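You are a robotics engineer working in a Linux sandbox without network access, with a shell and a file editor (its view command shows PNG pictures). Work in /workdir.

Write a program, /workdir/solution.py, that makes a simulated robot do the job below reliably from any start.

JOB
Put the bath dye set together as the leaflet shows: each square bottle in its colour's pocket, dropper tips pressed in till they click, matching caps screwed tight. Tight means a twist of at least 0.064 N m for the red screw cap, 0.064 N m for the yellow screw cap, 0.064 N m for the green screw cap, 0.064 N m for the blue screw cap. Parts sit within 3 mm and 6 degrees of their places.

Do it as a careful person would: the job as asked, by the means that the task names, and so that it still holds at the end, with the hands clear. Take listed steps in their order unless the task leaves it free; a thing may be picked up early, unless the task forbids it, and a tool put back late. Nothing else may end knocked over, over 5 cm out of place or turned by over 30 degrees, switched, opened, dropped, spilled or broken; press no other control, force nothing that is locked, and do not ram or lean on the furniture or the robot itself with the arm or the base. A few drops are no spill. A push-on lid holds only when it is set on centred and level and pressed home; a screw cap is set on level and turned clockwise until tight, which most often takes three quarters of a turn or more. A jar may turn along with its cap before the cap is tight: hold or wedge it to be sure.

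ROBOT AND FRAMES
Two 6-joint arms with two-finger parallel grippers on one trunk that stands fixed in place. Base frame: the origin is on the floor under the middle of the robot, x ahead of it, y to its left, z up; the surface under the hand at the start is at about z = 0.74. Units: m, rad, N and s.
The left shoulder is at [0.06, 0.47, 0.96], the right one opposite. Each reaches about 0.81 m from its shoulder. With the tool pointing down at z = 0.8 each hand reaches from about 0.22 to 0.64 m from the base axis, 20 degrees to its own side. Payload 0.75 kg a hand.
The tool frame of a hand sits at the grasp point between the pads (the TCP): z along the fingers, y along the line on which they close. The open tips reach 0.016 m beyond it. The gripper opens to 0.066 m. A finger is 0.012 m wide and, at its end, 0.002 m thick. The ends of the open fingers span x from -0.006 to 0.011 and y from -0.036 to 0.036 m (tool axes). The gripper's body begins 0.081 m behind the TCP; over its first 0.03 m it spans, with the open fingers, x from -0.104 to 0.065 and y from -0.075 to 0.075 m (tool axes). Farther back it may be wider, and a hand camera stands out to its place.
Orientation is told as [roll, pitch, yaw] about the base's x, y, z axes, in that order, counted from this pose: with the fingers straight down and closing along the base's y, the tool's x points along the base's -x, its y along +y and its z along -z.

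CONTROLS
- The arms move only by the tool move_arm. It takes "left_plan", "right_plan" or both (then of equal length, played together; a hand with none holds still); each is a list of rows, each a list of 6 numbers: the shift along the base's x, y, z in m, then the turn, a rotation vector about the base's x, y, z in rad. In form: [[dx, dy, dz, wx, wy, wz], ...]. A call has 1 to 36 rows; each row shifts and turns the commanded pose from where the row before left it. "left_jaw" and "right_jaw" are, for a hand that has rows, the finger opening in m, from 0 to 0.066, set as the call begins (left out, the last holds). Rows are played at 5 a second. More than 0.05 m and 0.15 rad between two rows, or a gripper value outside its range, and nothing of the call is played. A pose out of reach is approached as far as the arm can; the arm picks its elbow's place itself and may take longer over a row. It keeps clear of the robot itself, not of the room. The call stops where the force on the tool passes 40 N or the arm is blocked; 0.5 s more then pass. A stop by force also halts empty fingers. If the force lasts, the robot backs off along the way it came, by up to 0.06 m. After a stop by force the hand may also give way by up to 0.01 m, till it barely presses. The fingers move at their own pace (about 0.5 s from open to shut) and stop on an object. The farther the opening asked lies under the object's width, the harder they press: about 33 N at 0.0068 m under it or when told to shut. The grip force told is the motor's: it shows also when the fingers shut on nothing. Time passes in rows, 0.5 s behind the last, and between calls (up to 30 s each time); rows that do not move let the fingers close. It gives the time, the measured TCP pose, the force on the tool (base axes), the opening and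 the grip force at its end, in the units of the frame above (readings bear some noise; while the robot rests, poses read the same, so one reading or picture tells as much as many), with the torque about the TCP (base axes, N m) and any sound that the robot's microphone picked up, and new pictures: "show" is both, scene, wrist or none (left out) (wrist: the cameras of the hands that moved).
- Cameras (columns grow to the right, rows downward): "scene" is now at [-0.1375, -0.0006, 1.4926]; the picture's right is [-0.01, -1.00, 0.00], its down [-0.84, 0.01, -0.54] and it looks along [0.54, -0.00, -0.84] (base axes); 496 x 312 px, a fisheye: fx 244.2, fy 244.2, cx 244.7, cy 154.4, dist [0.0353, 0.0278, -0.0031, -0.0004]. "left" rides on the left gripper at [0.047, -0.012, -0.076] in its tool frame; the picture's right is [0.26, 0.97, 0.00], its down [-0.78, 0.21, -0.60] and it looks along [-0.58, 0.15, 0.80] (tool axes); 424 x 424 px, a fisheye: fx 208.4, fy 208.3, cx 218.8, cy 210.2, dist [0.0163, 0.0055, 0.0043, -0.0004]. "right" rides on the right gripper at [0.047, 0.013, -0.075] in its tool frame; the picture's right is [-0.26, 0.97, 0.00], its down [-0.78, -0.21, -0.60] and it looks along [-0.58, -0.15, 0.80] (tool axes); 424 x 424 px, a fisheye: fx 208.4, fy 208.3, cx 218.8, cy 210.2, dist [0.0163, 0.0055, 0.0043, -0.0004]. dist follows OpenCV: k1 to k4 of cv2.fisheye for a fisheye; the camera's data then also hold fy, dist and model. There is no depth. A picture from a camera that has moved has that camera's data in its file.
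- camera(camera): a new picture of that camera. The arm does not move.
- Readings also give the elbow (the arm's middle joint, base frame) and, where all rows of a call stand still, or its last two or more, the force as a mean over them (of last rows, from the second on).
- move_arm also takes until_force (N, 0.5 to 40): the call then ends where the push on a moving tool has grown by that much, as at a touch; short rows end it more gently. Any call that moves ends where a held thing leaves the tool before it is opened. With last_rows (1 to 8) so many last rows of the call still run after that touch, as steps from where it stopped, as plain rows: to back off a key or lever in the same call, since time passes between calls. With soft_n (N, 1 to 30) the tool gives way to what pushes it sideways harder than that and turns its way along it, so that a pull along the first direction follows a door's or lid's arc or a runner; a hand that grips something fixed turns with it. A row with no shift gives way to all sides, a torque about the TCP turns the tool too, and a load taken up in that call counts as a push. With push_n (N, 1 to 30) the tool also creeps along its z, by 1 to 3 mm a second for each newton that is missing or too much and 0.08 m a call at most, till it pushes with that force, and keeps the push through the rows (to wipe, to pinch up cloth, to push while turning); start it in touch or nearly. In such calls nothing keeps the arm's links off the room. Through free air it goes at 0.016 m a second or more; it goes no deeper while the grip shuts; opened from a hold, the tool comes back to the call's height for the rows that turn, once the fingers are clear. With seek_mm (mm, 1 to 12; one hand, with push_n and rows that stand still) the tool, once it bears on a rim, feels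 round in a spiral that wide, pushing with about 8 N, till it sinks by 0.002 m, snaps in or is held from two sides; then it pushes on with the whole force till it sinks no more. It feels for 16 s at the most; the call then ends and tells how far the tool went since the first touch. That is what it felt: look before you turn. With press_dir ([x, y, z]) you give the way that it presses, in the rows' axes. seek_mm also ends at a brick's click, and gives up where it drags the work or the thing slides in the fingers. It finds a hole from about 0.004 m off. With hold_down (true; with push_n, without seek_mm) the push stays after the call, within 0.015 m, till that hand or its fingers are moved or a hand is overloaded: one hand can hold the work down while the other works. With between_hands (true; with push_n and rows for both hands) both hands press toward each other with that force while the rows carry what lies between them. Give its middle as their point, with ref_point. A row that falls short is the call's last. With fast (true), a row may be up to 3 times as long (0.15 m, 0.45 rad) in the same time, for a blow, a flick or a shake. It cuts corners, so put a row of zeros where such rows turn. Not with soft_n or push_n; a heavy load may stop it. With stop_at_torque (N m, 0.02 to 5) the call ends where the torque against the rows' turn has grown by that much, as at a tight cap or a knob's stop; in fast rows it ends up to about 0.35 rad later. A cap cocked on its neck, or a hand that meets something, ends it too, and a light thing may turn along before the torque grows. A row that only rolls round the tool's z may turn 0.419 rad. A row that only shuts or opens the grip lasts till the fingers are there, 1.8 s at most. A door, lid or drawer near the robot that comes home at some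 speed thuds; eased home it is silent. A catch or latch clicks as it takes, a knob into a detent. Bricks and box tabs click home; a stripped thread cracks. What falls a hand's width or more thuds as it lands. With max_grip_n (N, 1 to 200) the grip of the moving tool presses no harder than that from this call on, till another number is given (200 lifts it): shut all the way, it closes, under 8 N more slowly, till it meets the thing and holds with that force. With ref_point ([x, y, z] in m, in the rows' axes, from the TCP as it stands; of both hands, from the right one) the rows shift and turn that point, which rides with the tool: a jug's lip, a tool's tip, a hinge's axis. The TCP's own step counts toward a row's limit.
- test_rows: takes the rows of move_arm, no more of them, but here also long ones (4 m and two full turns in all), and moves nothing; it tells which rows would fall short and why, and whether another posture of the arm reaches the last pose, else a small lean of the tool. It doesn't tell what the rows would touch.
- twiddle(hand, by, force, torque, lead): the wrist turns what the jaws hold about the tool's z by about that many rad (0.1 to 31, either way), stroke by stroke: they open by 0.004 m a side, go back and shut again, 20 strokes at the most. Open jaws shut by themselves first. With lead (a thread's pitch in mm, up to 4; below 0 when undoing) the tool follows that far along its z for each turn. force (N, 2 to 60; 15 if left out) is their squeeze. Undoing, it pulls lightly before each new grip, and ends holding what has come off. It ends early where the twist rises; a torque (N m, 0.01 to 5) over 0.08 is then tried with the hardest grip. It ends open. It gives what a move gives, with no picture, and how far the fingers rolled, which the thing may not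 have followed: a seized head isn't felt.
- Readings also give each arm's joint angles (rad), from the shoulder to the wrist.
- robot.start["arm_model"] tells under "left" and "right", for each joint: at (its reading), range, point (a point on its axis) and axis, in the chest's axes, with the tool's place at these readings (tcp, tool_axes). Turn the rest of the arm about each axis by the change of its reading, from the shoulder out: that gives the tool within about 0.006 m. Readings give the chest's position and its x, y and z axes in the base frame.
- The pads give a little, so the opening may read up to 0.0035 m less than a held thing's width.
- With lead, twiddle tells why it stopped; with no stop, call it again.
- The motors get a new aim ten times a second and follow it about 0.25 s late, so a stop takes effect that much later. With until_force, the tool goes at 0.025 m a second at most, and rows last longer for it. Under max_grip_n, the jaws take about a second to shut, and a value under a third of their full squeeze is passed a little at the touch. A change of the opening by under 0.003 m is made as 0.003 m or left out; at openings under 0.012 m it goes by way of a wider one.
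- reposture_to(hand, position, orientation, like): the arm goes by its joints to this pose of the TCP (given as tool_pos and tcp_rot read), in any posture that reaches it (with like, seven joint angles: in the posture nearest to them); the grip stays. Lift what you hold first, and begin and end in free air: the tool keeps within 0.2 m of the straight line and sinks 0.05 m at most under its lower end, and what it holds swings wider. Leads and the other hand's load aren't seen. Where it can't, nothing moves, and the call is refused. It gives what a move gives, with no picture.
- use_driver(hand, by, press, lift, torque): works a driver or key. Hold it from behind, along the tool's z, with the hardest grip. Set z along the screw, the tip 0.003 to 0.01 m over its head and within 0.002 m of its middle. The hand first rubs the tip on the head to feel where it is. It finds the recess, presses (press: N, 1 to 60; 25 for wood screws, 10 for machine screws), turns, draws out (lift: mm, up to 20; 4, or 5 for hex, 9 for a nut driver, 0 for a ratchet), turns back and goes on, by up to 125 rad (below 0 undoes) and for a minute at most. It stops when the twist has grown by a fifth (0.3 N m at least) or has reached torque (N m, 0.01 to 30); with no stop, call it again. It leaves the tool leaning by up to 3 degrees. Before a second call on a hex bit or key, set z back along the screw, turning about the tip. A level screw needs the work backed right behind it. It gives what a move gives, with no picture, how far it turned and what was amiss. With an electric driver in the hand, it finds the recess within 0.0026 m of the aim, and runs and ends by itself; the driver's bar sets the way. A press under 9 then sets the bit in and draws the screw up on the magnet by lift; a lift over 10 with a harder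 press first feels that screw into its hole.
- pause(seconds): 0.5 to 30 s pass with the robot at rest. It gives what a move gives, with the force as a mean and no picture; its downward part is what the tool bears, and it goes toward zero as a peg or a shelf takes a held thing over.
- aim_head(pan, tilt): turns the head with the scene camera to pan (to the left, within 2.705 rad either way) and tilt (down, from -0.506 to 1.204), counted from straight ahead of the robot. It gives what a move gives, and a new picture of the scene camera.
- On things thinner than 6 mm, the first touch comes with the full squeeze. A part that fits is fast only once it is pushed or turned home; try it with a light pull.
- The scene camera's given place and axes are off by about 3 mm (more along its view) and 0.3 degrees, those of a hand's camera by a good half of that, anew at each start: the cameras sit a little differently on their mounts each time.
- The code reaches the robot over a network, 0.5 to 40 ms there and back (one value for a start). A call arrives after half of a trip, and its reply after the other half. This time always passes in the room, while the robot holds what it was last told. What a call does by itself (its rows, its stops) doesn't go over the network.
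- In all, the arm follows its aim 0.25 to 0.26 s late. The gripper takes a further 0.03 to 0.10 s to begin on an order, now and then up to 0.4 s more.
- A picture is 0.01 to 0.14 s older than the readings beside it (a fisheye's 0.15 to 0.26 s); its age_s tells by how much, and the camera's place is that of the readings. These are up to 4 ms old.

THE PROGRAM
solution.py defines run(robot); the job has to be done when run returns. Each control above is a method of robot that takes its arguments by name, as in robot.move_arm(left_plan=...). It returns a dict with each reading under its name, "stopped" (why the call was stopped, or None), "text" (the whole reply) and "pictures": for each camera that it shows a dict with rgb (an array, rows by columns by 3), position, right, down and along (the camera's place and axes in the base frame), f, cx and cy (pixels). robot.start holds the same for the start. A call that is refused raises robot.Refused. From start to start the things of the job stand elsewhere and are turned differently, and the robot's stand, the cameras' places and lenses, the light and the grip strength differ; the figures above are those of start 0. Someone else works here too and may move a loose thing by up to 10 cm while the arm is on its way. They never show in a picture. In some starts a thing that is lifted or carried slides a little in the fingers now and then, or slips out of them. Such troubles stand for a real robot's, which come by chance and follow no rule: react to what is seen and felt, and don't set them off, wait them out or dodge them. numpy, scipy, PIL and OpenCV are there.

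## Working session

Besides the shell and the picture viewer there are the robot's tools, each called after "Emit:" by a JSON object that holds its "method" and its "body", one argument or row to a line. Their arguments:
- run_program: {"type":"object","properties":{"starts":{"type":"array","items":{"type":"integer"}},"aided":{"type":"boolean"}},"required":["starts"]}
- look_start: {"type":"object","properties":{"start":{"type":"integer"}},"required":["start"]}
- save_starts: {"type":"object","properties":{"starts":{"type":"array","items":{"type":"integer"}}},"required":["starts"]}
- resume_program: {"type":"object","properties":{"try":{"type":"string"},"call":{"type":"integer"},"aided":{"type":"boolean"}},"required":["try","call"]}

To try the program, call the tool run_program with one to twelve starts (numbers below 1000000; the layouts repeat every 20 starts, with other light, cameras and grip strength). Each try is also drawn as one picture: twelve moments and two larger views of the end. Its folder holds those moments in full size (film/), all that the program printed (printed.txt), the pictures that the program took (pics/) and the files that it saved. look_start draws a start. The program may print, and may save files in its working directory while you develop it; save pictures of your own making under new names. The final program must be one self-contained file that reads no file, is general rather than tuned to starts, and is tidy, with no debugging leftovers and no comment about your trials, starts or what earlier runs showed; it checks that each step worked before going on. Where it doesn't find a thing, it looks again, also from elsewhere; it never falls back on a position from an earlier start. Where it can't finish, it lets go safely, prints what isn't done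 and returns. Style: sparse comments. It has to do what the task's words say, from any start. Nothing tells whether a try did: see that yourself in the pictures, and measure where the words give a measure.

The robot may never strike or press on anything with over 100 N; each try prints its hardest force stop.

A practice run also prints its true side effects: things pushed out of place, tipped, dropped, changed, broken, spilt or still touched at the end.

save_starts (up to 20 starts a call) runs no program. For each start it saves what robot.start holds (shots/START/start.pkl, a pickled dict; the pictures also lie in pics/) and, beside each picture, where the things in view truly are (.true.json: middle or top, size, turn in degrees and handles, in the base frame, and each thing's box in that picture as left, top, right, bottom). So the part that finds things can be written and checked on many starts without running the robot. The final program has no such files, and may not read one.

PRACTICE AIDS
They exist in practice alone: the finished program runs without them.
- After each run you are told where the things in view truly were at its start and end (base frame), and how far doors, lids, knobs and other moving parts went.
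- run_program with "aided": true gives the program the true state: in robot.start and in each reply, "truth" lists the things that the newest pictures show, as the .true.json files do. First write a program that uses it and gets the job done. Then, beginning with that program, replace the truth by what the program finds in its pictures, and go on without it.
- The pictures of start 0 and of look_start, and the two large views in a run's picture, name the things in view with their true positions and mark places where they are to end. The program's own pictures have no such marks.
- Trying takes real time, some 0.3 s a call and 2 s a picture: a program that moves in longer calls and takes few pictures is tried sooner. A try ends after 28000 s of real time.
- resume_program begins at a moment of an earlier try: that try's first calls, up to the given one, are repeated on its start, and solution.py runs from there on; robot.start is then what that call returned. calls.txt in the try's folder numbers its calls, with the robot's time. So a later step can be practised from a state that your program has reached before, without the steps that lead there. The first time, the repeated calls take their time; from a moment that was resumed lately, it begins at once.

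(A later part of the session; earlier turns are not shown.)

```bash
cd /workdir && cat src/a_geom.py src/b_edges.py src/c_fingers.py
```

```text
"""Assembles the bath dye set: bottles into their pockets, dropper tips pressed in, caps screwed on."""
import itertools
from functools import cached_property

import cv2
import numpy as np
from scipy.spatial.transform import Rotation

UP = np.array([0.0, 0.0, 1.0])
DOWNWARD = np.diag([-1.0, 1.0, -1.0])
TABLE = 0.74
HUES = {"red": (355, 24, 0.33), "yellow": (46, 22, 0.38), "green": (135, 45, 0.2), "blue": (228, 38, 0.17)}  # hue, width, saturation


def turn(w):
    return cv2.Rodrigues(np.asarray(w, float))[0]


def turn_of(R):
    return Rotation.from_matrix(R).as_rotvec()


def yawed(angle):
    return turn([0.0, 0.0, angle])


def yaw_of(R):
    return float(np.arctan2(R[1, 0], R[0, 0]))


def wrap(angle, period=2 * np.pi):
    return (angle + period / 2) % period - period / 2


def norm(v):
    return float(np.linalg.norm(v))


def ramp(value, zero, one):
    return np.clip((value - zero) / (one - zero), 0, 1)


def unit(v):
    return v / (np.linalg.norm(v, axis=-1, keepdims=True) + 1e-12)


class Pose:
    def __init__(self, p, R=None):
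        self.p = np.array(p, float)
        self.R = np.eye(3) if R is None else np.array(R, float)

    def __call__(self, points):
        return np.asarray(points, float) @ self.R.T + self.p

    def __matmul__(self, other):
        return Pose(self(other.p), self.R @ other.R)

    def inv(self):
        return Pose(-self.R.T @ self.p, self.R.T)

    def moved(self, shift, spin=(0, 0, 0)):
        return Pose(self.p + shift, turn(spin) @ self.R)

    def to(self, other):
        return np.r_[other.p - self.p, turn_of(other.R @ self.R.T)]

    def raised(self, height):
        return Pose(self.p + height * UP, self.R)


def squared_up(M):
    u, _, v = np.linalg.svd(np.asarray(M, float))
    return u @ v


class View:
    """A fisheye picture and the pose of its camera."""

    def __init__(self, picture):
        self.rgb = np.asarray(picture["rgb"], np.float32)
        self.f = np.array([picture["f"], picture.get("fy", picture["f"])])
        self.centre = np.array([picture["cx"], picture["cy"]])
        self.k = np.asarray(picture.get("dist", np.zeros(4)), float)
        axes = np.array([picture["right"], picture["down"], picture["along"]]).T
        self.cam = Pose(picture["position"], squared_up(axes))
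        self.free = np.ones(self.rgb.shape[:2], np.float32)
        self.tool = None

    def bend(self, t):
        s = t * t
        return t * (1 + s * (self.k[0] + s * (self.k[1] + s * (self.k[2] + s * self.k[3]))))

    def project(self, points):
        c = (np.asarray(points) - self.cam.p) @ self.cam.R
        r = np.hypot(c[..., 0], c[..., 1]) + 1e-12
        angle = np.minimum(np.arctan2(r, c[..., 2]), 1.6)
        return c[..., :2] * (self.bend(angle) / r)[..., None] * self.f + self.centre

    def rays(self, pixels):
        m = (np.asarray(pixels, float) - self.centre) / self.f
        d = np.hypot(m[..., 0], m[..., 1]) + 1e-12
        grid = np.linspace(0, 1.6, 400)
        t = np.interp(d, self.bend(grid), grid)
        return np.concatenate([m * (np.sin(t) / d)[..., None], np.cos(t)[..., None]], -1) @ self.cam.R.T

    def on_level(self, pixels, z):
        r = self.rays(pixels)
        return self.cam.p + r * ((z - self.cam.p[2]) / r[..., 2])[..., None]

    def read(self, pixels, image=None):
        q = np.asarray(pixels, np.float32)
        image = self.rgb if image is None else image
        grid = q.reshape(1, -1, 2) if q.ndim != 3 else q
        out = cv2.remap(image, grid[..., 0], grid[..., 1], cv2.INTER_LINEAR)
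        return out.reshape(q.shape[:-1] + image.shape[2:])

    def sample(self, points, image=None):
        return self.read(self.project(points), image)

    def hide(self, points):
        """Marks the pixels within the points' outline as showing nothing of use."""
        cv2.fillConvexPoly(self.free, cv2.convexHull(np.round(self.project(points)).astype(np.int32)), 0)

    @cached_property
    def smooth(self):
        return cv2.GaussianBlur(self.rgb, (0, 0), 0.8)

    @cached_property
    def grain(self):
        """The direction across the edges as a doubled angle, of length 1 where they are strong."""
        gx, gy = [cv2.Sobel(self.smooth, cv2.CV_32F, *order) / 8 for order in ((1, 0), (0, 1))]
        xx, xy, yy = (gx * gx).mean(2), (gx * gy).mean(2), (gy * gy).mean(2)
        return np.stack([xx - yy, 2 * xy], -1) / (xx + yy + 2.5 ** 2)[..., None]

    @cached_property
    def likeness(self):
        """How much each pixel looks like each of the colours, like white, and dimmer than something near it."""
        hue, _, top = np.moveaxis(cv2.cvtColor(self.smooth, cv2.COLOR_RGB2HSV), -1, 0)
        saturation = (top - self.smooth.min(-1)) / (top + 10)
        out = {colour: ramp(saturation, 0.55 * full, full) * ramp(np.abs(wrap(hue - middle, 360)), width + 6, width - 4)
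               for colour, (middle, width, full) in HUES.items()}
        low = self.smooth.min(-1)
        dim = ramp(low / (cv2.dilate(low, np.ones((21, 21), np.uint8)) + 1), 0.85, 0.7)
        return {**out, "white": ramp(saturation, 0.45, 0.28) * ramp(top, 55, 105), "dim": dim}


def level_grid(centre, half, step, yaw=0.0):
    """World points of a horizontal raster; columns run along the yawed x, rows along the yawed y."""
    x, y = np.meshgrid(*[np.arange(-round(h / step), round(h / step) + 1) * step for h in half])
    return Pose(centre, yawed(yaw))(np.stack([x, y, 0 * x], -1))



def box(x, y, z, spacing=0.012):
    """Points that fill a box, given its extent along each axis."""
    axes = [np.linspace(low, high, int((high - low) / spacing) + 2) for low, high in (x, y, z)]
    return np.stack(np.meshgrid(*axes), -1).reshape(-1, 3)

class Edges:
    """Samples on a thing's edges: point, tangent, outward normal, and the colour step expected outward."""

    def __init__(self, point, tangent, normal, step, group=0):
        self.point, self.tangent, self.normal = point, tangent, normal
        self.step = np.broadcast_to(np.asarray(step, float), point.shape).copy()
        self.group = np.broadcast_to(group, len(point)).copy()

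    def fields(self):
        return self.point, self.tangent, self.normal, self.step, self.group

    def __add__(self, other):
        return Edges(*[np.concatenate(pair) for pair in zip(self.fields(), other.fields())])

    def __getitem__(self, keep):
        return Edges(*[f[keep] for f in self.fields()])

    def __len__(self):
        return len(self.point)


def joined(parts):
    return sum(parts[1:], parts[0])


def line(a, b, normal, step, group=0, spacing=0.003):
    a, b = np.array(a, float), np.array(b, float)
    t = np.linspace(0, 1, max(2, int(norm(b - a) / spacing) + 1))[:, None]
    ones = np.ones_like(t)
    return Edges(a + t * (b - a), ones * unit(b - a), ones * np.array(normal, float), step, group)


def rectangle(centre, size, step, group=0, spacing=0.003, trim=0.003):
    sides = []
    for axis in (0, 1):
        along = np.eye(3)[1 - axis] * (size[1 - axis] / 2 - trim)
        for normal in (np.eye(3)[axis], -np.eye(3)[axis]):
            middle = np.array(centre) + normal * size[axis] / 2
            sides.append(line(middle - along, middle + along, normal, step, group, spacing))
    return joined(sides)


def circle(radius, z, step, group=0, count=48):
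    a = np.arange(count) * 2 * np.pi / count
    normal = np.stack([np.cos(a), np.sin(a), 0 * a], 1)
    return Edges(normal * radius + z * UP, np.cross(UP, normal), normal, step, group)


def find_edges(view, edges, pose, reach):
    """Looks across each projected sample for the expected step; gives its pixel, direction and strength."""
    at = view.project(pose(edges.point))
    along = unit(view.project(pose(edges.point + 1e-4 * edges.tangent)) - at)
    across = along[:, ::-1] * [-1, 1]
    outward = view.project(pose(edges.point + 1e-4 * edges.normal)) - at
    across *= np.sign((outward * across).sum(1))[:, None]
    s = np.arange(-reach - 1, reach + 1.01, 0.5)
    track = at[:, None] + across[:, None] * s[:, None]
    profile = sum(view.read(track + k * along[:, None]) for k in (-1, 0, 1)) / 3
    change = (profile[:, 3:] - profile[:, :-3]) / 1.5
    slope = (change * edges.step[:, None]).sum(2)
    unsigned = ~edges.step.any(1)
    slope[unsigned] = np.linalg.norm(change[unsigned], axis=2) / np.sqrt(3)
    s = (s[3:] + s[:-3]) / 2
    k = np.argmax((slope * np.exp(-0.5 * (s / (reach + 0.5)) ** 2))[:, 1:-1], 1) + 1
    i = np.arange(len(at))
    a, b, c = slope[i, k - 1], slope[i, k], slope[i, k + 1]
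    offset = s[k] + 0.25 * np.clip((a - c) / np.minimum(a - 2 * b + c, -1e-6), -2, 2)
    found = at + across * offset[:, None]
    seen = np.minimum(view.read(at, view.free), view.read(found, view.free)) > 0.9
    return found, across, np.where((b >= a) & (b >= c), b, 0) * seen, seen


def agreement(view, edges, pose, shifts):
    """How well the picture's edges run along the thing's, for each shift of its pose: 1 at best."""
    points = pose(edges.point)
    x, y = unit(view.project(pose(edges.point + 1e-4 * edges.tangent)) - view.project(points)).T
    pixels = view.project(points + shifts[:, None])
    free = view.read(pixels, view.free)
    agree = (view.read(pixels, view.grain) * np.stack([y * y - x * x, -2 * x * y], 1)).sum(2)
    return (agree * free).sum(1) / np.maximum(free.sum(1), 0.6 * len(edges))


def information(sigma):
    return np.diag(1 / np.asarray(sigma, float) ** 2)


def loosened(info, sigma):
    return np.linalg.inv(np.linalg.inv(info + 1e-3 * np.eye(6)) + np.diag(np.asarray(sigma, float) ** 2))


class Fit:
    """A pose found in a picture; info is what that picture tells of it, known includes the prior."""

    def __init__(self, pose, info, known, hits, seen):
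        self.pose, self.info, self.known, self.hits, self.seen = pose, info, known, hits, seen
        self.share = hits / max(seen, 1)


def fit_edges(view, model, prior, known, reaches=(6, 4, 3, 2, 2), floor=5.0, start=None):
    """Refines a pose so that the edges of model(eye), eye being the camera in the thing's frame, meet the picture's.

    known is the prior's information on shifts along, then turns about, the thing's own axes.
    Each group of edges may lie a little outward or inward, as blur and glare make it.
    """
    pose, bias = start or prior, np.zeros(4)
    weight = np.diag(np.r_[np.zeros(6), np.full(4, 1 / 0.25 ** 2)])
    weight[:6, :6] = known
    for reach in reaches:
        edges = model(pose.inv()(view.cam.p))
        found, across, strength, seen = find_edges(view, edges, pose, reach)
        use = strength > floor
        if use.sum() < 6:
            return Fit(prior, np.zeros((6, 6)), known, 0, int(seen.sum()))
        point, found, across = edges.point[use], found[use], across[use]
        groups = np.eye(4)[edges.group[use]]
        scale = max(0.45, reach / 4)
        for _ in range(3):
            def miss(x):
                return ((view.project((pose @ Pose(x[:3], turn(x[3:])))(point)) - found) * across).sum(1)
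            r = miss(np.zeros(6))
            J = np.column_stack([(miss(1e-5 * e) - r) / 1e-5 for e in np.eye(6)] + [groups])
            r = r + groups @ bias
            w = 1 / (1 + (r / scale) ** 2) ** 2 / (2 * scale) ** 2
            away = prior.inv() @ pose
            H = J.T @ (J * w[:, None]) + weight
            x = -np.linalg.solve(H, J.T @ (w * r) + weight @ np.r_[away.p, turn_of(away.R), bias])
            pose, bias = pose @ Pose(x[:3], turn(x[3:6])), bias + x[6:]
    total = np.linalg.inv(np.linalg.inv(H)[:6, :6])
    return Fit(pose, total - known, total, int((np.abs(r) < 0.8).sum()), int(seen.sum()))


FINGER_END = 0.016
FINGER_SECTIONS = np.array([  # z, x from, x to, y from, y to, in mm from the middle of the pad's plane
    [17, -2.5, 9.5, -0.7, 3.2], [-35, -21, 19.5, 3.5, 25], [-43, -23, 26, 4, 29], [-56, -29, 29, 2, 29], [-74, -29, 24, 2, 26]])


def finger_edges(gap):
    """The outlines of both fingers, in the tool's frame."""
    parts = []
    for side in (-1, 1):
        for a, b, normal in (((-2.6, 0.33, 12.7), (-22.6, 5.8, -43.4), (0, -1, 0)),
                             ((0.4, 0.0, 16.0), (6.2, 0.0, 16.0), (0, -1, 0)),
                             ((9.0, 3.76, 12.5), (17.1, 20.7, -27.5), (1, 0.3, 0))):
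            a, b = (np.array([a, b]) / 1000 + [0, gap / 2, 0]) * [1, side, 1]
            parts.append(line(a, b, np.array(normal) * [1, side, 1], (0.7, 0.15, 0.15), spacing=0.002))
    return joined(parts)


def finger_sections(gap, side):
    """Points round one finger at many heights, in the tool's frame."""
    levels = np.linspace(FINGER_SECTIONS[0, 0], FINGER_SECTIONS[-1, 0], 19)
    x0, x1, y0, y1 = [np.interp(-levels, -FINGER_SECTIONS[:, 0], c) for c in FINGER_SECTIONS[:, 1:].T]
    return np.stack([np.stack([x0 + t * (x1 - x0), side * (y + 500 * gap), levels], -1)
                     for t in (0, 0.33, 0.67, 1) for y in (y0, y1)], 1) / 1000


def past_fingers(view):
    """A mask of the pixels that show the room rather than the gripper or the lens's dark rim."""
    rows, cols = np.indices(view.rgb.shape[:2])
    free = (np.hypot(cols - view.centre[0], rows - view.centre[1]) < 1.1 * view.f[0]) & (rows < 0.86 * len(rows))
    free = free.astype(np.uint8)
    for side in (-1, 1):
        pixels = np.round(view.project(view.tool(finger_sections(view.gap, side)))).astype(np.int32)
        for pair in zip(pixels, pixels[1:]):
            cv2.fillConvexPoly(free, cv2.convexHull(np.concatenate(pair)), 0)
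    return cv2.erode(free, np.ones((3, 3), np.uint8)).astype(np.float32)
```

```bash
cd /workdir && cat src/c_round.py src/c_stand.py src/c_types.py
```

```text
class Turned:
    """A solid of revolution, given by its profile: (radius, height) in mm, from the bottom up."""

    def __init__(self, profile):
        self.profile = np.array(profile, float) / 1000
        r, z = self.profile.T
        self.normals = unit(np.stack([np.diff(z), -np.diff(r)], 1))

    def radius(self, z):
        r, heights = self.profile.T
        return np.interp(z, heights + 1e-7 * np.arange(len(r)), r, left=-1, right=-1)

    def hides(self, points, eye):
        track = points[:, None] + unit(eye - points)[:, None] * np.arange(0.0008, 0.06, 0.0008)[:, None]
        return (np.hypot(track[..., 0], track[..., 1]) < self.radius(track[..., 2]) - 0.00005).any(1)

    def outline(self, eye, step=(0, 0, 0), spacing=0.001, group=0):
        """Its silhouette, including the places where it stands out against itself."""
        away, bearing = np.hypot(*eye[:2]), np.arctan2(eye[1], eye[0])
        parts = []
        for i, (r, z) in enumerate(self.profile[1:-1]):
            below, above = self.normals[i], self.normals[i + 1]
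            if below[0] * above[1] - below[1] * above[0] > 0:
                ring = circle(r, z, step, group, max(8, int(2 * np.pi * r / spacing)))
                sight = eye - ring.point
                facing = np.stack([(sight * ring.normal).sum(1), sight[:, 2]], 1) @ np.array([below, above]).T > 0
                ring.normal = ring.normal * (below + above)[0] + UP * (below + above)[1]
                parts.append(ring[facing[:, 0] != facing[:, 1]])
        for a, b, (nr, nz) in zip(self.profile, self.profile[1:], self.normals):
            cosine = (nr * a[0] + nz * (a[1] - eye[2])) / (nr * away + 1e-12)
            if abs(cosine) < 0.98 and norm(b - a) > 2 * spacing:
                for angle in bearing + np.array([1, -1]) * np.arccos(cosine):
                    out = np.array([np.cos(angle), np.sin(angle), 0])
                    ends = [out * r + z * UP for r, z in (a + (b - a) * t for t in (0.08, 0.92))]
                    parts.append(line(*ends, out * nr + nz * UP, step, group, spacing))
        edges = joined(parts)
        return edges[~self.hides(edges.point, eye)]

    def ring(self, eye, radius, z, step=(0, 0, 0), group=1, spacing=0.001):
        edges = circle(radius / 1000, z / 1000, step, group, max(8, int(2 * np.pi * radius / 1000 / spacing)))
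        return edges[~self.hides(edges.point, eye)]

    def inside(self, heights):
        return np.vstack([circle(0.6 * self.radius(z / 1000), z / 1000, 0, count=6).point for z in heights])

    def hull(self):
        return np.vstack([circle(r + 0.001, z, 0, count=12).point for r, z in self.profile])

COLOURS = ("red", "yellow", "green", "blue")
STAND_TOP = TABLE + 0.034
POCKET_PITCH = 0.062
POCKET_Y = 0.0075
LABEL_Y = -0.0277
LABEL_RGB = ((235, 70, 80), (240, 230, 90), (70, 195, 105), (60, 105, 215))
LABEL_STEP = ((0, 0.5, 0.5), (0, 0, 1), (1, 0, 0), (1, 0, 0))
GREY = np.full(3, 1 / 3)


def pocket_centre(k):
    return np.array([(k - 1.5) * POCKET_PITCH, POCKET_Y, 0.0])


def stand_edges(eye):
    """The stand's pockets, labels and outline; where a side shows, the outline runs along its foot."""
    outline = rectangle((0, 0, -0.0005), (0.2594, 0.0837), (0, -0.5, -0.5), 0)
    outline.point[((eye - outline.point) * outline.normal).sum(1) > 0, 2] = TABLE - STAND_TOP + 0.0005
    parts = [outline]
    for k in range(4):
        parts.append(rectangle(pocket_centre(k) - 0.001 * UP, (0.0354, 0.0354), GREY, 1))
        parts.append(rectangle(((k - 1.5) * POCKET_PITCH, LABEL_Y, 0.0003), (0.0457, 0.0198), LABEL_STEP[k], 2))
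    return joined(parts)


def stand_template(step):
    g = level_grid((0, 0, 0), (0.13, 0.042), step / 3)
    image = np.full(g.shape, 235, np.float32)
    for k in range(4):
        dx = np.abs(g[..., 0] - (k - 1.5) * POCKET_PITCH)
        image[(dx < 0.0177) & (np.abs(g[..., 1] - POCKET_Y) < 0.0177)] = 125
        image[(dx < 0.023) & (np.abs(g[..., 1] - LABEL_Y) < 0.01)] = LABEL_RGB[k]
    size = (2 * round(0.13 / step) + 1, 2 * round(0.042 / step) + 1)
    return cv2.GaussianBlur(cv2.resize(image, size, interpolation=cv2.INTER_AREA), (0, 0), 0.8)


def tints(rgb):
    """Brightness and two colour differences, little affected by the light's strength."""
    r, g, b = np.moveaxis(np.log(rgb + 25), -1, 0)
    return np.stack([0.7 * np.log(rgb.min(-1) + 25), r - g, 0.5 * (r + g) - b], -1).astype(np.float32)


def match_stand(view, centre, half, yaws, step=0.003):
    """The best match of the stand's top within a square about centre: (score, pose)."""
    template = tints(stand_template(step))
    best = (-1.0, None)
    for yaw in yaws:
        grid = level_grid((*centre[:2], STAND_TOP), (half + 0.13, half + 0.042), step, yaw)
        image = tints(cv2.GaussianBlur(view.sample(grid), (0, 0), 0.6))
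        free = view.sample(grid, view.free) > 0.5
        if free.sum() < template.size / 6:
            continue
        image[~free] = image[free].mean(0)
        _, score, _, (col, row) = cv2.minMaxLoc(cv2.matchTemplate(image, template, cv2.TM_CCOEFF_NORMED))
        if score > best[0]:
            best = (score, Pose(grid[row + template.shape[0] // 2, col + template.shape[1] // 2], yawed(yaw)))
    return best



def find_stand(view):
    """The stand's pose in a picture of the whole table, or None."""
    score, pose = match_stand(view, (0.4, 0.05), 0.3, np.radians(np.arange(-180, 180, 6)))
    if score < 0.45:
        return None
    pose = fit_edges(view, stand_edges, pose, information([0.01, 0.01, 0.001, 0.01, 0.01, 0.1]), (2, 1.5, 1)).pose
    return Pose((*pose.p[:2], STAND_TOP), yawed(yaw_of(pose.R)))


class Part:
    """A loose part, upright along its frame's z.

    grips: where its frame lies along the tool's x and z, and its width there. clear, entry and seat: how high its
    frame is over the stand's top when it passes over what is there, when it begins to go in, and when it is home.
    """
    yaws = (0.0,)

    def __init__(self, colour):
        self.colour, self.pocket = colour, COLOURS.index(colour)
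        self.name = f"{colour} {self.sort}"
        self.pose = self.last_seen = None

    def edges(self, eye):
        return self.solid.outline(eye)

    def hull(self):
        return self.solid.hull()


class Bottle(Part):
    sort, sure = "bottle", 0.52
    solid = Turned([(0, 61), (12.75, 61), (12.75, 63), (9.75, 63), (9.75, 76), (0, 76)])
    yaws = np.radians(np.arange(0, 90, 10))
    bottom, top, radius = 0.0, 0.076, 0.02
    grips, opening = [(0.0034, 0.0585, 0.034)], 0.052
    clear, entry, seat = 0.0, 0.0, -0.024

    def edges(self, eye):
        dye = np.array(LABEL_RGB[self.pocket], float)
        square = rectangle((0, 0, 0.0535), (0.0308, 0.0308), -unit(dye - dye.mean()), 2, 0.001)
        return self.solid.outline(eye) + self.solid.ring(eye, 6.5, 76) + square[~self.solid.hides(square.point, eye)]

    def patches(self, eye):
        dye = circle(0.0142, 0.0535, 0, count=16).point
        return {"white": circle(0.0081, 0.076, 0, count=8).point, self.colour: dye[~self.solid.hides(dye, eye)]}

    def hull(self):
        return np.vstack([self.solid.hull(), box((-0.018, 0.018), (-0.018, 0.018), (0.024, 0.061), 0.04)])


class Tip(Part):
    sort, sure = "dropper tip", 0.58
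    solid = Turned([(0, -10.8), (5.5, -10.8), (6.5, -8), (6.5, 0), (9.6, 0), (9.6, 1.2), (6.1, 1.2), (6.1, 10.7), (1.9, 21.9), (0, 21.9)])
    bottom, top, radius = -0.0108, 0.022, 0.01
    grips, opening = [(0.0034, 0.0195, 0.0122)], 0.032
    clear, entry, seat = 0.063, 0.063, 0.0548

    def __init__(self, colour):
        super().__init__(colour)
        self.name = f"dropper tip of the {colour} bottle"

    def patches(self, eye):
        return {"white": self.solid.inside((0.6, 6, 14)), "dim": self.solid.ring(eye, 13, 0, spacing=0.005).point}


class Cap(Part):
    sort, sure = "cap", 0.45
    solid = Turned([(0, 0), (13.9, 0), (13.9, 18.5), (10.4, 22), (10.0, 39.5), (8.7, 41), (0, 41)])
    bottom, top, radius = 0.0, 0.041, 0.014
    grips, opening = [(0.001, 0.027, 0.0278), (0.001, 0.044, 0.0204)], 0.044
    clear, entry, seat, tight = 0.077, 0.057, 0.0445, 0.0385
    regrip, turned = Pose((0.001, 0, 0.025), DOWNWARD), 0.0

    def patches(self, eye):
        return {self.colour: self.solid.inside((5, 15, 28, 38))}


def rate(view, part, pose, shifts):
    """How well the picture shows the part at pose, for each of the shifts: 0 to 1."""
    eye = pose.inv()(view.cam.p)
    score = np.ones(len(shifts))
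    for colour, points in part.patches(eye).items():
        pixels = view.project(pose(points) + shifts[:, None])
        free = view.read(pixels, view.free)
        score *= ramp((view.read(pixels, view.likeness[colour]) * free).sum(1) / (free.sum(1) + 1), 0.1, 0.6)
    likely, spins = score > 0.2, np.zeros(len(shifts))
    score[~likely] = 0
    if likely.any():
        spun = [pose @ Pose((0, 0, 0), yawed(spin)) for spin in part.yaws]
        matches = [agreement(view, part.edges(p.inv()(view.cam.p))[::2], p, shifts[likely]) for p in spun]
        score[likely] *= np.max(matches, 0)
        spins[likely] = np.take(part.yaws, np.argmax(matches, 0))
    return score, spins


def scan(view, part, centre, half):
    """The places about centre, and at its height, where the part seems to stand: (score, pose), best first."""
    found, tile = [], min(half, 0.02)
    for middle in level_grid(centre, (half - tile, half - tile), 2 * tile).reshape(-1, 3):
        sight = middle + part.top * UP - view.cam.p
        if sight @ view.cam.R[:, 2] < 0.4 * norm(sight) or -sight[2] < 0.5 * norm(sight):
            continue
        shifts = level_grid((0, 0, 0), (tile, tile), 1.3 * norm(sight) / view.f[0]).reshape(-1, 3)
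        score, spins = rate(view, part, Pose(middle), shifts)
        best = np.argmax(score)
        if score[best] > 0.3:
            found.append((float(score[best]), Pose(middle + shifts[best], yawed(spins[best]))))
    kept = []
    for score, pose in sorted(found, key=lambda item: -item[0]):
        if all(norm(pose.p - other.p) > 0.025 for _, other in kept):
            kept.append((score, pose))
    return kept
```

```bash
cd /workdir && cat src/d_arm.py src/e_room.py
```

```text
JOINTS = [0, 1, 3, 4, 5, 6]
FINE = [1, 3, 4, 5]
STIFFNESS = np.array([100.0, 320.0, 300.0, 20.0, 85.0, 12.0])
STRAIGHTEST = 0.42
OPEN = 0.066
STILL = [0.0] * 6


class Setback(Exception):
    """A step did not go as planned; it may be tried again."""


class Unfinished(Exception):
    """The job can't be carried on."""


def hand(point, yaw=0.0):
    """The tool at point with its fingers straight down."""
    return Pose(point, yawed(yaw) @ DOWNWARD)


class Chain:
    """Kinematics of one arm, from the robot's arm model."""

    def __init__(self, model, chest):
        self.rest = np.array(model["at"])[JOINTS]
        self.limits = np.array(model["range"])[JOINTS]
        self.points = chest(np.array(model["point"])[JOINTS])
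        self.axes = unit(np.array(model["axis"])[JOINTS] @ chest.R.T)
        self.tool = chest @ Pose(model["tcp"], squared_up(np.array(model["tool_axes"]).T))
        self.shoulder = self.points[1]

    def solve(self, q):
        link, axes, points = Pose((0, 0, 0)), [], []
        for axis, point, angle in zip(self.axes, self.points, q - self.rest):
            axes.append(link.R @ axis)
            points.append(link(point))
            R = turn(axis * angle)
            link = link @ Pose(point - R @ point, R)
        tool = link @ self.tool
        return tool, np.vstack([np.cross(axes, tool.p - np.array(points)).T, np.array(axes).T])

    def forward(self, q):
        return self.solve(q)[0]

    def inverse(self, pose, q):
        q = np.array(q, float)
        for _ in range(25):
            tool, J = self.solve(q)
            miss = tool.to(pose)
            if np.abs(miss).max() < 1e-6:
                break
            step = np.linalg.solve(J.T @ J + 1e-7 * np.eye(6), J.T @ miss)
            q += step * min(1.0, 0.25 / np.abs(step).max())
            q[2] = max(q[2], 0.26)
        return q


class Arm:
    """One arm, commanded in true poses: it allows for the joints' offsets and for their friction.

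    A moving joint rests at aim + sag - play * direction; sag and play are learnt from each free move.
    """

    def __init__(self, robot, side):
        self.robot, self.side = robot, side
        self.sign = 1 if side == "left" else -1
        start = robot.start
        chest = Pose(start["chest position"], squared_up(np.array(start["chest axes"]).T))
        self.chain = Chain(start["arm_model"][side], chest)
        self.offsets = np.zeros(6)
        self.slack = np.column_stack([[0, 0.023, 0.007, 0, -0.001, 0], [0.003, 0.018, 0.007, 0.0035, 0.004, 0.003]])
        self.slack_cov = np.array([np.diag([(0.4 * play) ** 2, (0.25 * play) ** 2]) for play in self.slack[:, 1]])
        self.heard = ""
        self.take(start)
        self.aim, self.aim_q, self.in_step = self.read_pose, self.q.copy(), False
        self.mount = self.read_pose.inv() @ View(start["pictures"][side]).cam
        self.load = self.held = self.width = None

    def take(self, reply):
        self.reply = reply
        R = Rotation.from_euler("xyz", reply[self.side + "_tcp_rot"]).as_matrix() @ DOWNWARD
        self.read_pose = Pose(reply[self.side + "_tool_pos"], R)
        self.q = self.chain.inverse(self.read_pose, np.array(reply[self.side + "_joint angles"])[JOINTS])
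        self.gap = reply[self.side + "_finger_gap"]
        self.push, self.twist = reply[self.side + "_force"][2], reply[self.side + "_moment"][2]
        self.heard += reply.get("text", "").partition("heard:")[2].partition("\n")[0]

    @property
    def pose(self):
        return self.chain.forward(self.q + self.offsets)

    @property
    def strain(self):
        """The clockwise twist that the wrist exerts, from its reading and from how far it trails its aim."""
        return (self.twist + STIFFNESS[5] * self.sign * (self.q[5] - self.aim_q[5])) / 2

    def grips(self):
        return self.width - 0.0035 < self.gap < self.width + 0.0015

    def joints_for(self, pose, near):
        return self.chain.inverse(pose, near + self.offsets) - self.offsets

    def posture(self, pose):
        """The joint angles for pose, or None where it is out of reach."""
        x, y, _ = pose.p - self.chain.shoulder
        q = np.array([-self.sign * np.arctan2(y, x), 0.5, 1.3, 0.0, 1.35, 0.0])
        q[5] = -self.sign * turn_of(self.chain.forward(q).R.T @ pose.R)[2]
        q = self.joints_for(pose, q)
        q[5] = wrap(q[5])
        low, high = self.chain.limits.T
        fits = q[2] > STRAIGHTEST and (q > low + 0.08).all() and (q < high - 0.08).all()
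        return q if fits and norm(self.chain.forward(q + self.offsets).to(pose)) < 1e-4 else None

    def outward(self, point):
        return unit((point - self.chain.shoulder) * [1, 1, 0])

    def distance(self, point):
        return norm((point - self.chain.shoulder)[:2])

    def drawn_in(self, pose):
        """The pose, brought toward the shoulder as far as is needed to reach it."""
        for back in np.arange(0, 0.1, 0.004):
            if self.posture(pose.moved(-back * self.outward(pose.p))) is not None:
                return pose.moved(-back * self.outward(pose.p))
        return pose

    def admits(self, goal):
        """Whether the robot's own body leaves room for the tool at goal, and a little lower."""
        aims, q = [self.aim], self.q
        for pose in self.route([goal.raised(0.1), goal.raised(-0.006)], 0.05)[::-1][::2][::-1]:
            q = self.joints_for(pose, q)
            aims.append(self.chain.forward(q))
        rows = [a.to(b).tolist() for a, b in zip(aims, aims[1:])]
        return "body" not in self.robot.test_rows(**{self.side + "_plan": rows})["text"]

    def learn(self, before, direction):
        travel = np.abs(self.q - before).max()
        for j in range(6):
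            self.slack_cov[j, 0, 0] += 0.001 ** 2 + (0.03 * travel) ** 2
            if direction[j]:
                h = np.array([1.0, -direction[j]])
                spread = self.slack_cov[j] @ h
                gain = spread / (h @ spread + 0.0015 ** 2 + (0.03 * travel) ** 2)
                self.slack[j] += gain * (self.q[j] - self.aim_q[j] - h @ self.slack[j])
                self.slack_cov[j] -= np.outer(gain, spread)

    def send(self, aims, jaw=None, still=0, **options):
        """Plays the joint aims as rows, split where they are too long for one."""
        rows = []
        for q in aims:
            aim = self.chain.forward(q)
            step = self.aim.to(aim)
            count = int(max(norm(step[:3]) / 0.048, norm(step[3:]) / 0.145)) + 1
            rows += [(step / count).tolist()] * count
            self.aim, self.aim_q = aim, q
        rows = (rows + [STILL] * still) or [STILL]
        if jaw is not None:
            options[self.side + "_jaw"] = float(np.clip(jaw, 0, OPEN))
        for i in range(0, len(rows), 36):
            self.take(self.robot.move_arm(**{self.side + "_plan": rows[i:i + 36]}, **options))
            if self.reply["stopped"] or "out of reach" in self.reply["text"]:
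                self.aim, self.aim_q, self.in_step = self.read_pose, self.q.copy(), False
                raise Setback(f"the {self.side} arm was stopped: {self.reply['stopped'] or 'it cannot get there'}")

    def reposture(self, pose):
        """Goes to pose by the joints, after which the commanded pose is known exactly."""
        q = self.posture(pose)
        aim = self.chain.forward(q)
        angles = Rotation.from_matrix(aim.R @ DOWNWARD).as_euler("xyz")
        self.take(self.robot.reposture_to(hand=self.side, position=aim.p.tolist(), orientation=angles.tolist(),
                                          like=np.insert(q, 2, 0).tolist()))
        self.aim, self.aim_q, self.in_step = aim, q, True

    def follow(self, poses, **options):
        """Goes through the poses in free air."""
        sag, play = self.slack.T
        q, aim, aims, direction = self.q, self.aim_q, [], np.zeros(6)
        for pose in poses:
            goal = self.joints_for(pose, q)
            moving = np.abs(goal - q) > 0.0006
            direction = np.where(moving, np.sign(goal - q), direction)
            taut = np.where(moving, q - sag + play * direction, aim)
            if not aims and np.abs(taut - aim).max() > 0.01 and np.abs(goal - q).max() > 0.01:
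                aims.append(taut)
            aim = np.where(moving, goal - sag + play * direction, aim)
            q = np.where(moving, goal, q)
            aims.append(aim)
        before = self.q
        self.send(aims, **options)
        self.learn(before, direction)

    def bear(self, poses, push=0.0, **options):
        """Goes through the poses in touch with something: yielding to it, or pushing down with that many newtons."""
        q, aims, lead = self.q, [], np.sign(push) * self.slack[:, 1] * np.eye(6)[1] - self.slack[:, 0]
        for pose in poses:
            q = self.joints_for(pose, q)
            aims.append(q + lead - push * self.chain.solve(q)[1][2] / STIFFNESS)
        self.send(aims, **options)

    def route(self, goals, step=0.03):
        """Poses along straight lines through the goals; the wrist rolls the way that its range allows."""
        poses, here, start = [], self.pose, self.q
        for goal in goals:
            end = self.posture(goal)
            way = here.to(goal)
            long_way = end is not None and abs(end[5] - start[5]) > 1.5
            count = int(max(norm(way[:3]) / step, (abs(end[5] - start[5]) if long_way else norm(way[3:])) / 0.13)) + 1
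            for t in np.arange(1, count + 1) / count:
                pose = here.moved(way[:3] * t, way[3:] * t)
                poses.append(Pose(pose.p, self.chain.forward(start + t * (end - start) + self.offsets).R) if long_way else pose)
            here, start = goal, start if end is None else end
        return poses

    def move(self, *goals, step=0.03, **options):
        self.follow(self.route(goals, step), **options)

    def settle(self, goal, within=0.0006, tries=6):
        for _ in range(tries):
            miss = self.pose.to(goal)
            if norm(miss[:2]) < within and abs(miss[2]) < 2 * within and norm(miss[3:]) < 0.012:
                return
            self.move(goal, step=0.006)

    def lower(self, goal, force):
        """Sinks toward goal till it is there or the load bears on something with that force; gives the height that is left.

        The shoulder does the sinking, while the wrist, which has little friction, keeps the load's foot on its line.
        """
        foot, (sag, play) = self.held(self.load.bottom * UP), self.slack.T
        shoulder, free, left = max(self.aim_q[1], self.q[1] - sag[1] + play[1]), 2.0, np.inf
        for step in [0.001] + [0.003] * 20:
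            tool, J = self.chain.solve(self.q + self.offsets)
            miss = goal(foot) - tool(foot)
            sunk, left = left + miss[2], -miss[2]
            if left < 0.001 or (sunk < 1 and self.push > free + force + (8.0 if sunk > 0.0015 else 0.0)):
                break
            if 0.002 < sunk < 1:
                free = min(self.push, 5.0)
            rates = np.vstack([J[:3] + np.cross(J[3:].T, tool.R @ foot).T, J[5]])[:, FINE]
            change = np.zeros(6)
            change[FINE] = np.linalg.solve(rates, [*miss[:2], -min(left, step), tool.to(goal)[5]])
            aim = self.q + change - sag + play * np.clip(change / 0.001, -1, 1)
            aim[1] = shoulder = shoulder + change[1]
            self.send([aim])
        return left

    def relax(self):
        """Takes the push off the tool and leaves it where it is."""
        self.send([self.q - self.slack[:, 0]])

    def shut(self, force=200):
        self.send([], jaw=0, still=4 if force > 50 else 7, max_grip_n=force)

    def open(self, width):
        self.send([], jaw=width, still=2)

    def look(self):
        self.take(self.robot.pause(seconds=0.5))
        view = View(self.robot.camera(camera=self.side)["pictures"][self.side])
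        view.q, view.gap, view.tool = self.q, self.gap, self.pose
        view.cam = view.tool @ self.mount
        view.free = past_fingers(view)
        return view

    def fit_mount(self, views):
        """Refines the camera's place on the gripper from the open fingers, which stay dark in all the views."""
        view = View({**self.robot.start["pictures"][self.side], "rgb": np.max([v.rgb for v in views], 0)})
        view.cam, edges = self.mount, finger_edges(views[0].gap)
        shifts = box(*[(-0.007, 0.007)] * 3, 0.0008)
        start = Pose(shifts[np.argmax(agreement(view, edges, Pose((0, 0, 0)), shifts))])
        fit = fit_edges(view, lambda _: edges, Pose((0, 0, 0)), information([0.003] * 3 + [0.002] * 3), (3, 2, 2), start=start)
        if fit.share > 0.6:
            self.mount = fit.pose.inv() @ self.mount

    def calibrate(self, sightings, stand):
        """Finds the joint offsets that make all sightings of the level stand agree; gives its pose and the misfit."""
        spread = np.array([0.015, 0.015, 0.015, 0.06, 0.06, 0.06, 0.004, 0.004, 0.001, 0.012])
        whiten = [np.linalg.cholesky(loosened(info, [3e-4] * 3 + [4e-3] * 3)).T for _, _, info in sightings]

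        def miss(x):
            place = stand.moved(x[6:9], x[9] * UP).inv()
            gaps = [place @ self.chain.forward(q + x[:6]) @ self.mount @ seen for q, seen, _ in sightings]
            return np.concatenate([x / spread] + [w @ np.r_[d.p, turn_of(d.R)] for w, d in zip(whiten, gaps)])

        x = np.zeros(10)
        for _ in range(4):
            r = miss(x)
            J = np.column_stack([(miss(x + 1e-6 * e) - r) / 1e-6 for e in np.eye(10)])
            x -= np.linalg.lstsq(J, r, rcond=None)[0]
        self.offsets = x[:6]
        return stand.moved(x[6:9], x[9] * UP), float(np.abs(miss(x)).max())


GRIPPER_BODY = np.vstack([box((-0.025, 0.03), (-0.075, 0.075), (-0.1, -0.076)), box((-0.118, -0.04), (-0.025, 0.025), (-0.137, -0.095)),
                          box((0.03, 0.066), (-0.025, 0.025), (-0.092, -0.072)), box((-0.04, 0.04), (-0.04, 0.04), (-0.215, -0.1), 0.03)])


def gripper_points(gap):
    return np.vstack([GRIPPER_BODY, finger_sections(gap, 1).reshape(-1, 3), finger_sections(gap, -1).reshape(-1, 3)])


class Leaflet:
    """The standing leaflet. Its frame lies at the right end of its foot, x toward its back and y along it."""
    width, height, lean = 0.42, 0.265, 0.555
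    yaws = (0.0,)

    def __init__(self, view, stand):
        shifts = level_grid((0.45, 0.25, TABLE), (0.25, 0.4), 0.004).reshape(-1, 3)
        score, _ = rate(view, self, Pose((0.45, 0.25, TABLE)), shifts - (0.45, 0.25, TABLE))
        if score.max() > 0.52:
            self.pose = fit_edges(view, self.edges, Pose(shifts[np.argmax(score)]), information([0.005, 0.005, 1e-4, 1e-3, 1e-3, 0.05]), (2, 1.5)).pose
        else:
            self.pose = Pose((stand.p[0] - 0.04, stand.p[1] + 0.14, TABLE))

    def face(self, y, z):
        return np.stack(np.broadcast_arrays(self.lean * np.array(z), y, z), -1)

    def edges(self, _):
        foot, ridge = self.face((0, 0.2), 0), self.face((0, 0.2), self.height)
        return joined([line(*foot, (-1, 0, 0), 0, spacing=0.008), line(*ridge, UP, 0, spacing=0.008),
                       line(foot[0], ridge[0], (0, -1, 0), 0, spacing=0.008), line(foot[0], (0.19, 0, 0), (0, -1, 0), 0, spacing=0.006)])

    def patches(self, _):
        return {"white": self.face(0.008, np.linspace(0.01, 0.25, 7)), "dim": self.face(np.linspace(0.03, 0.12, 7), 0.06),
                "red": np.array([(-0.012, y, 0) for y in (-0.01, 0.01, 0.03, 0.05)])}

    def clearance(self, points):
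        x, y, z = self.pose.inv()(points).T
        face = (self.lean * z - x) / np.hypot(1, self.lean)
        return np.max([face, x - 0.2, -y, y - self.width, z - self.height], 0).min()


def part_clearance(part, pose, points):
    x, y, z = (points - pose.p).T
    return np.maximum(np.hypot(x, y) - part.radius, z - part.top).min()


def stand_clearance(stand, points):
    x, y, z = stand.inv()(points).T
    return np.max([np.abs(x) - 0.13, np.abs(y) - 0.042, z], 0).min()


def bare_table(view, grid):
    """Which points of a raster on the table show its red top, or can't be seen."""
    return (view.sample(grid, view.likeness["red"]) > 0.5) | (view.sample(grid, view.free) < 0.5)
```

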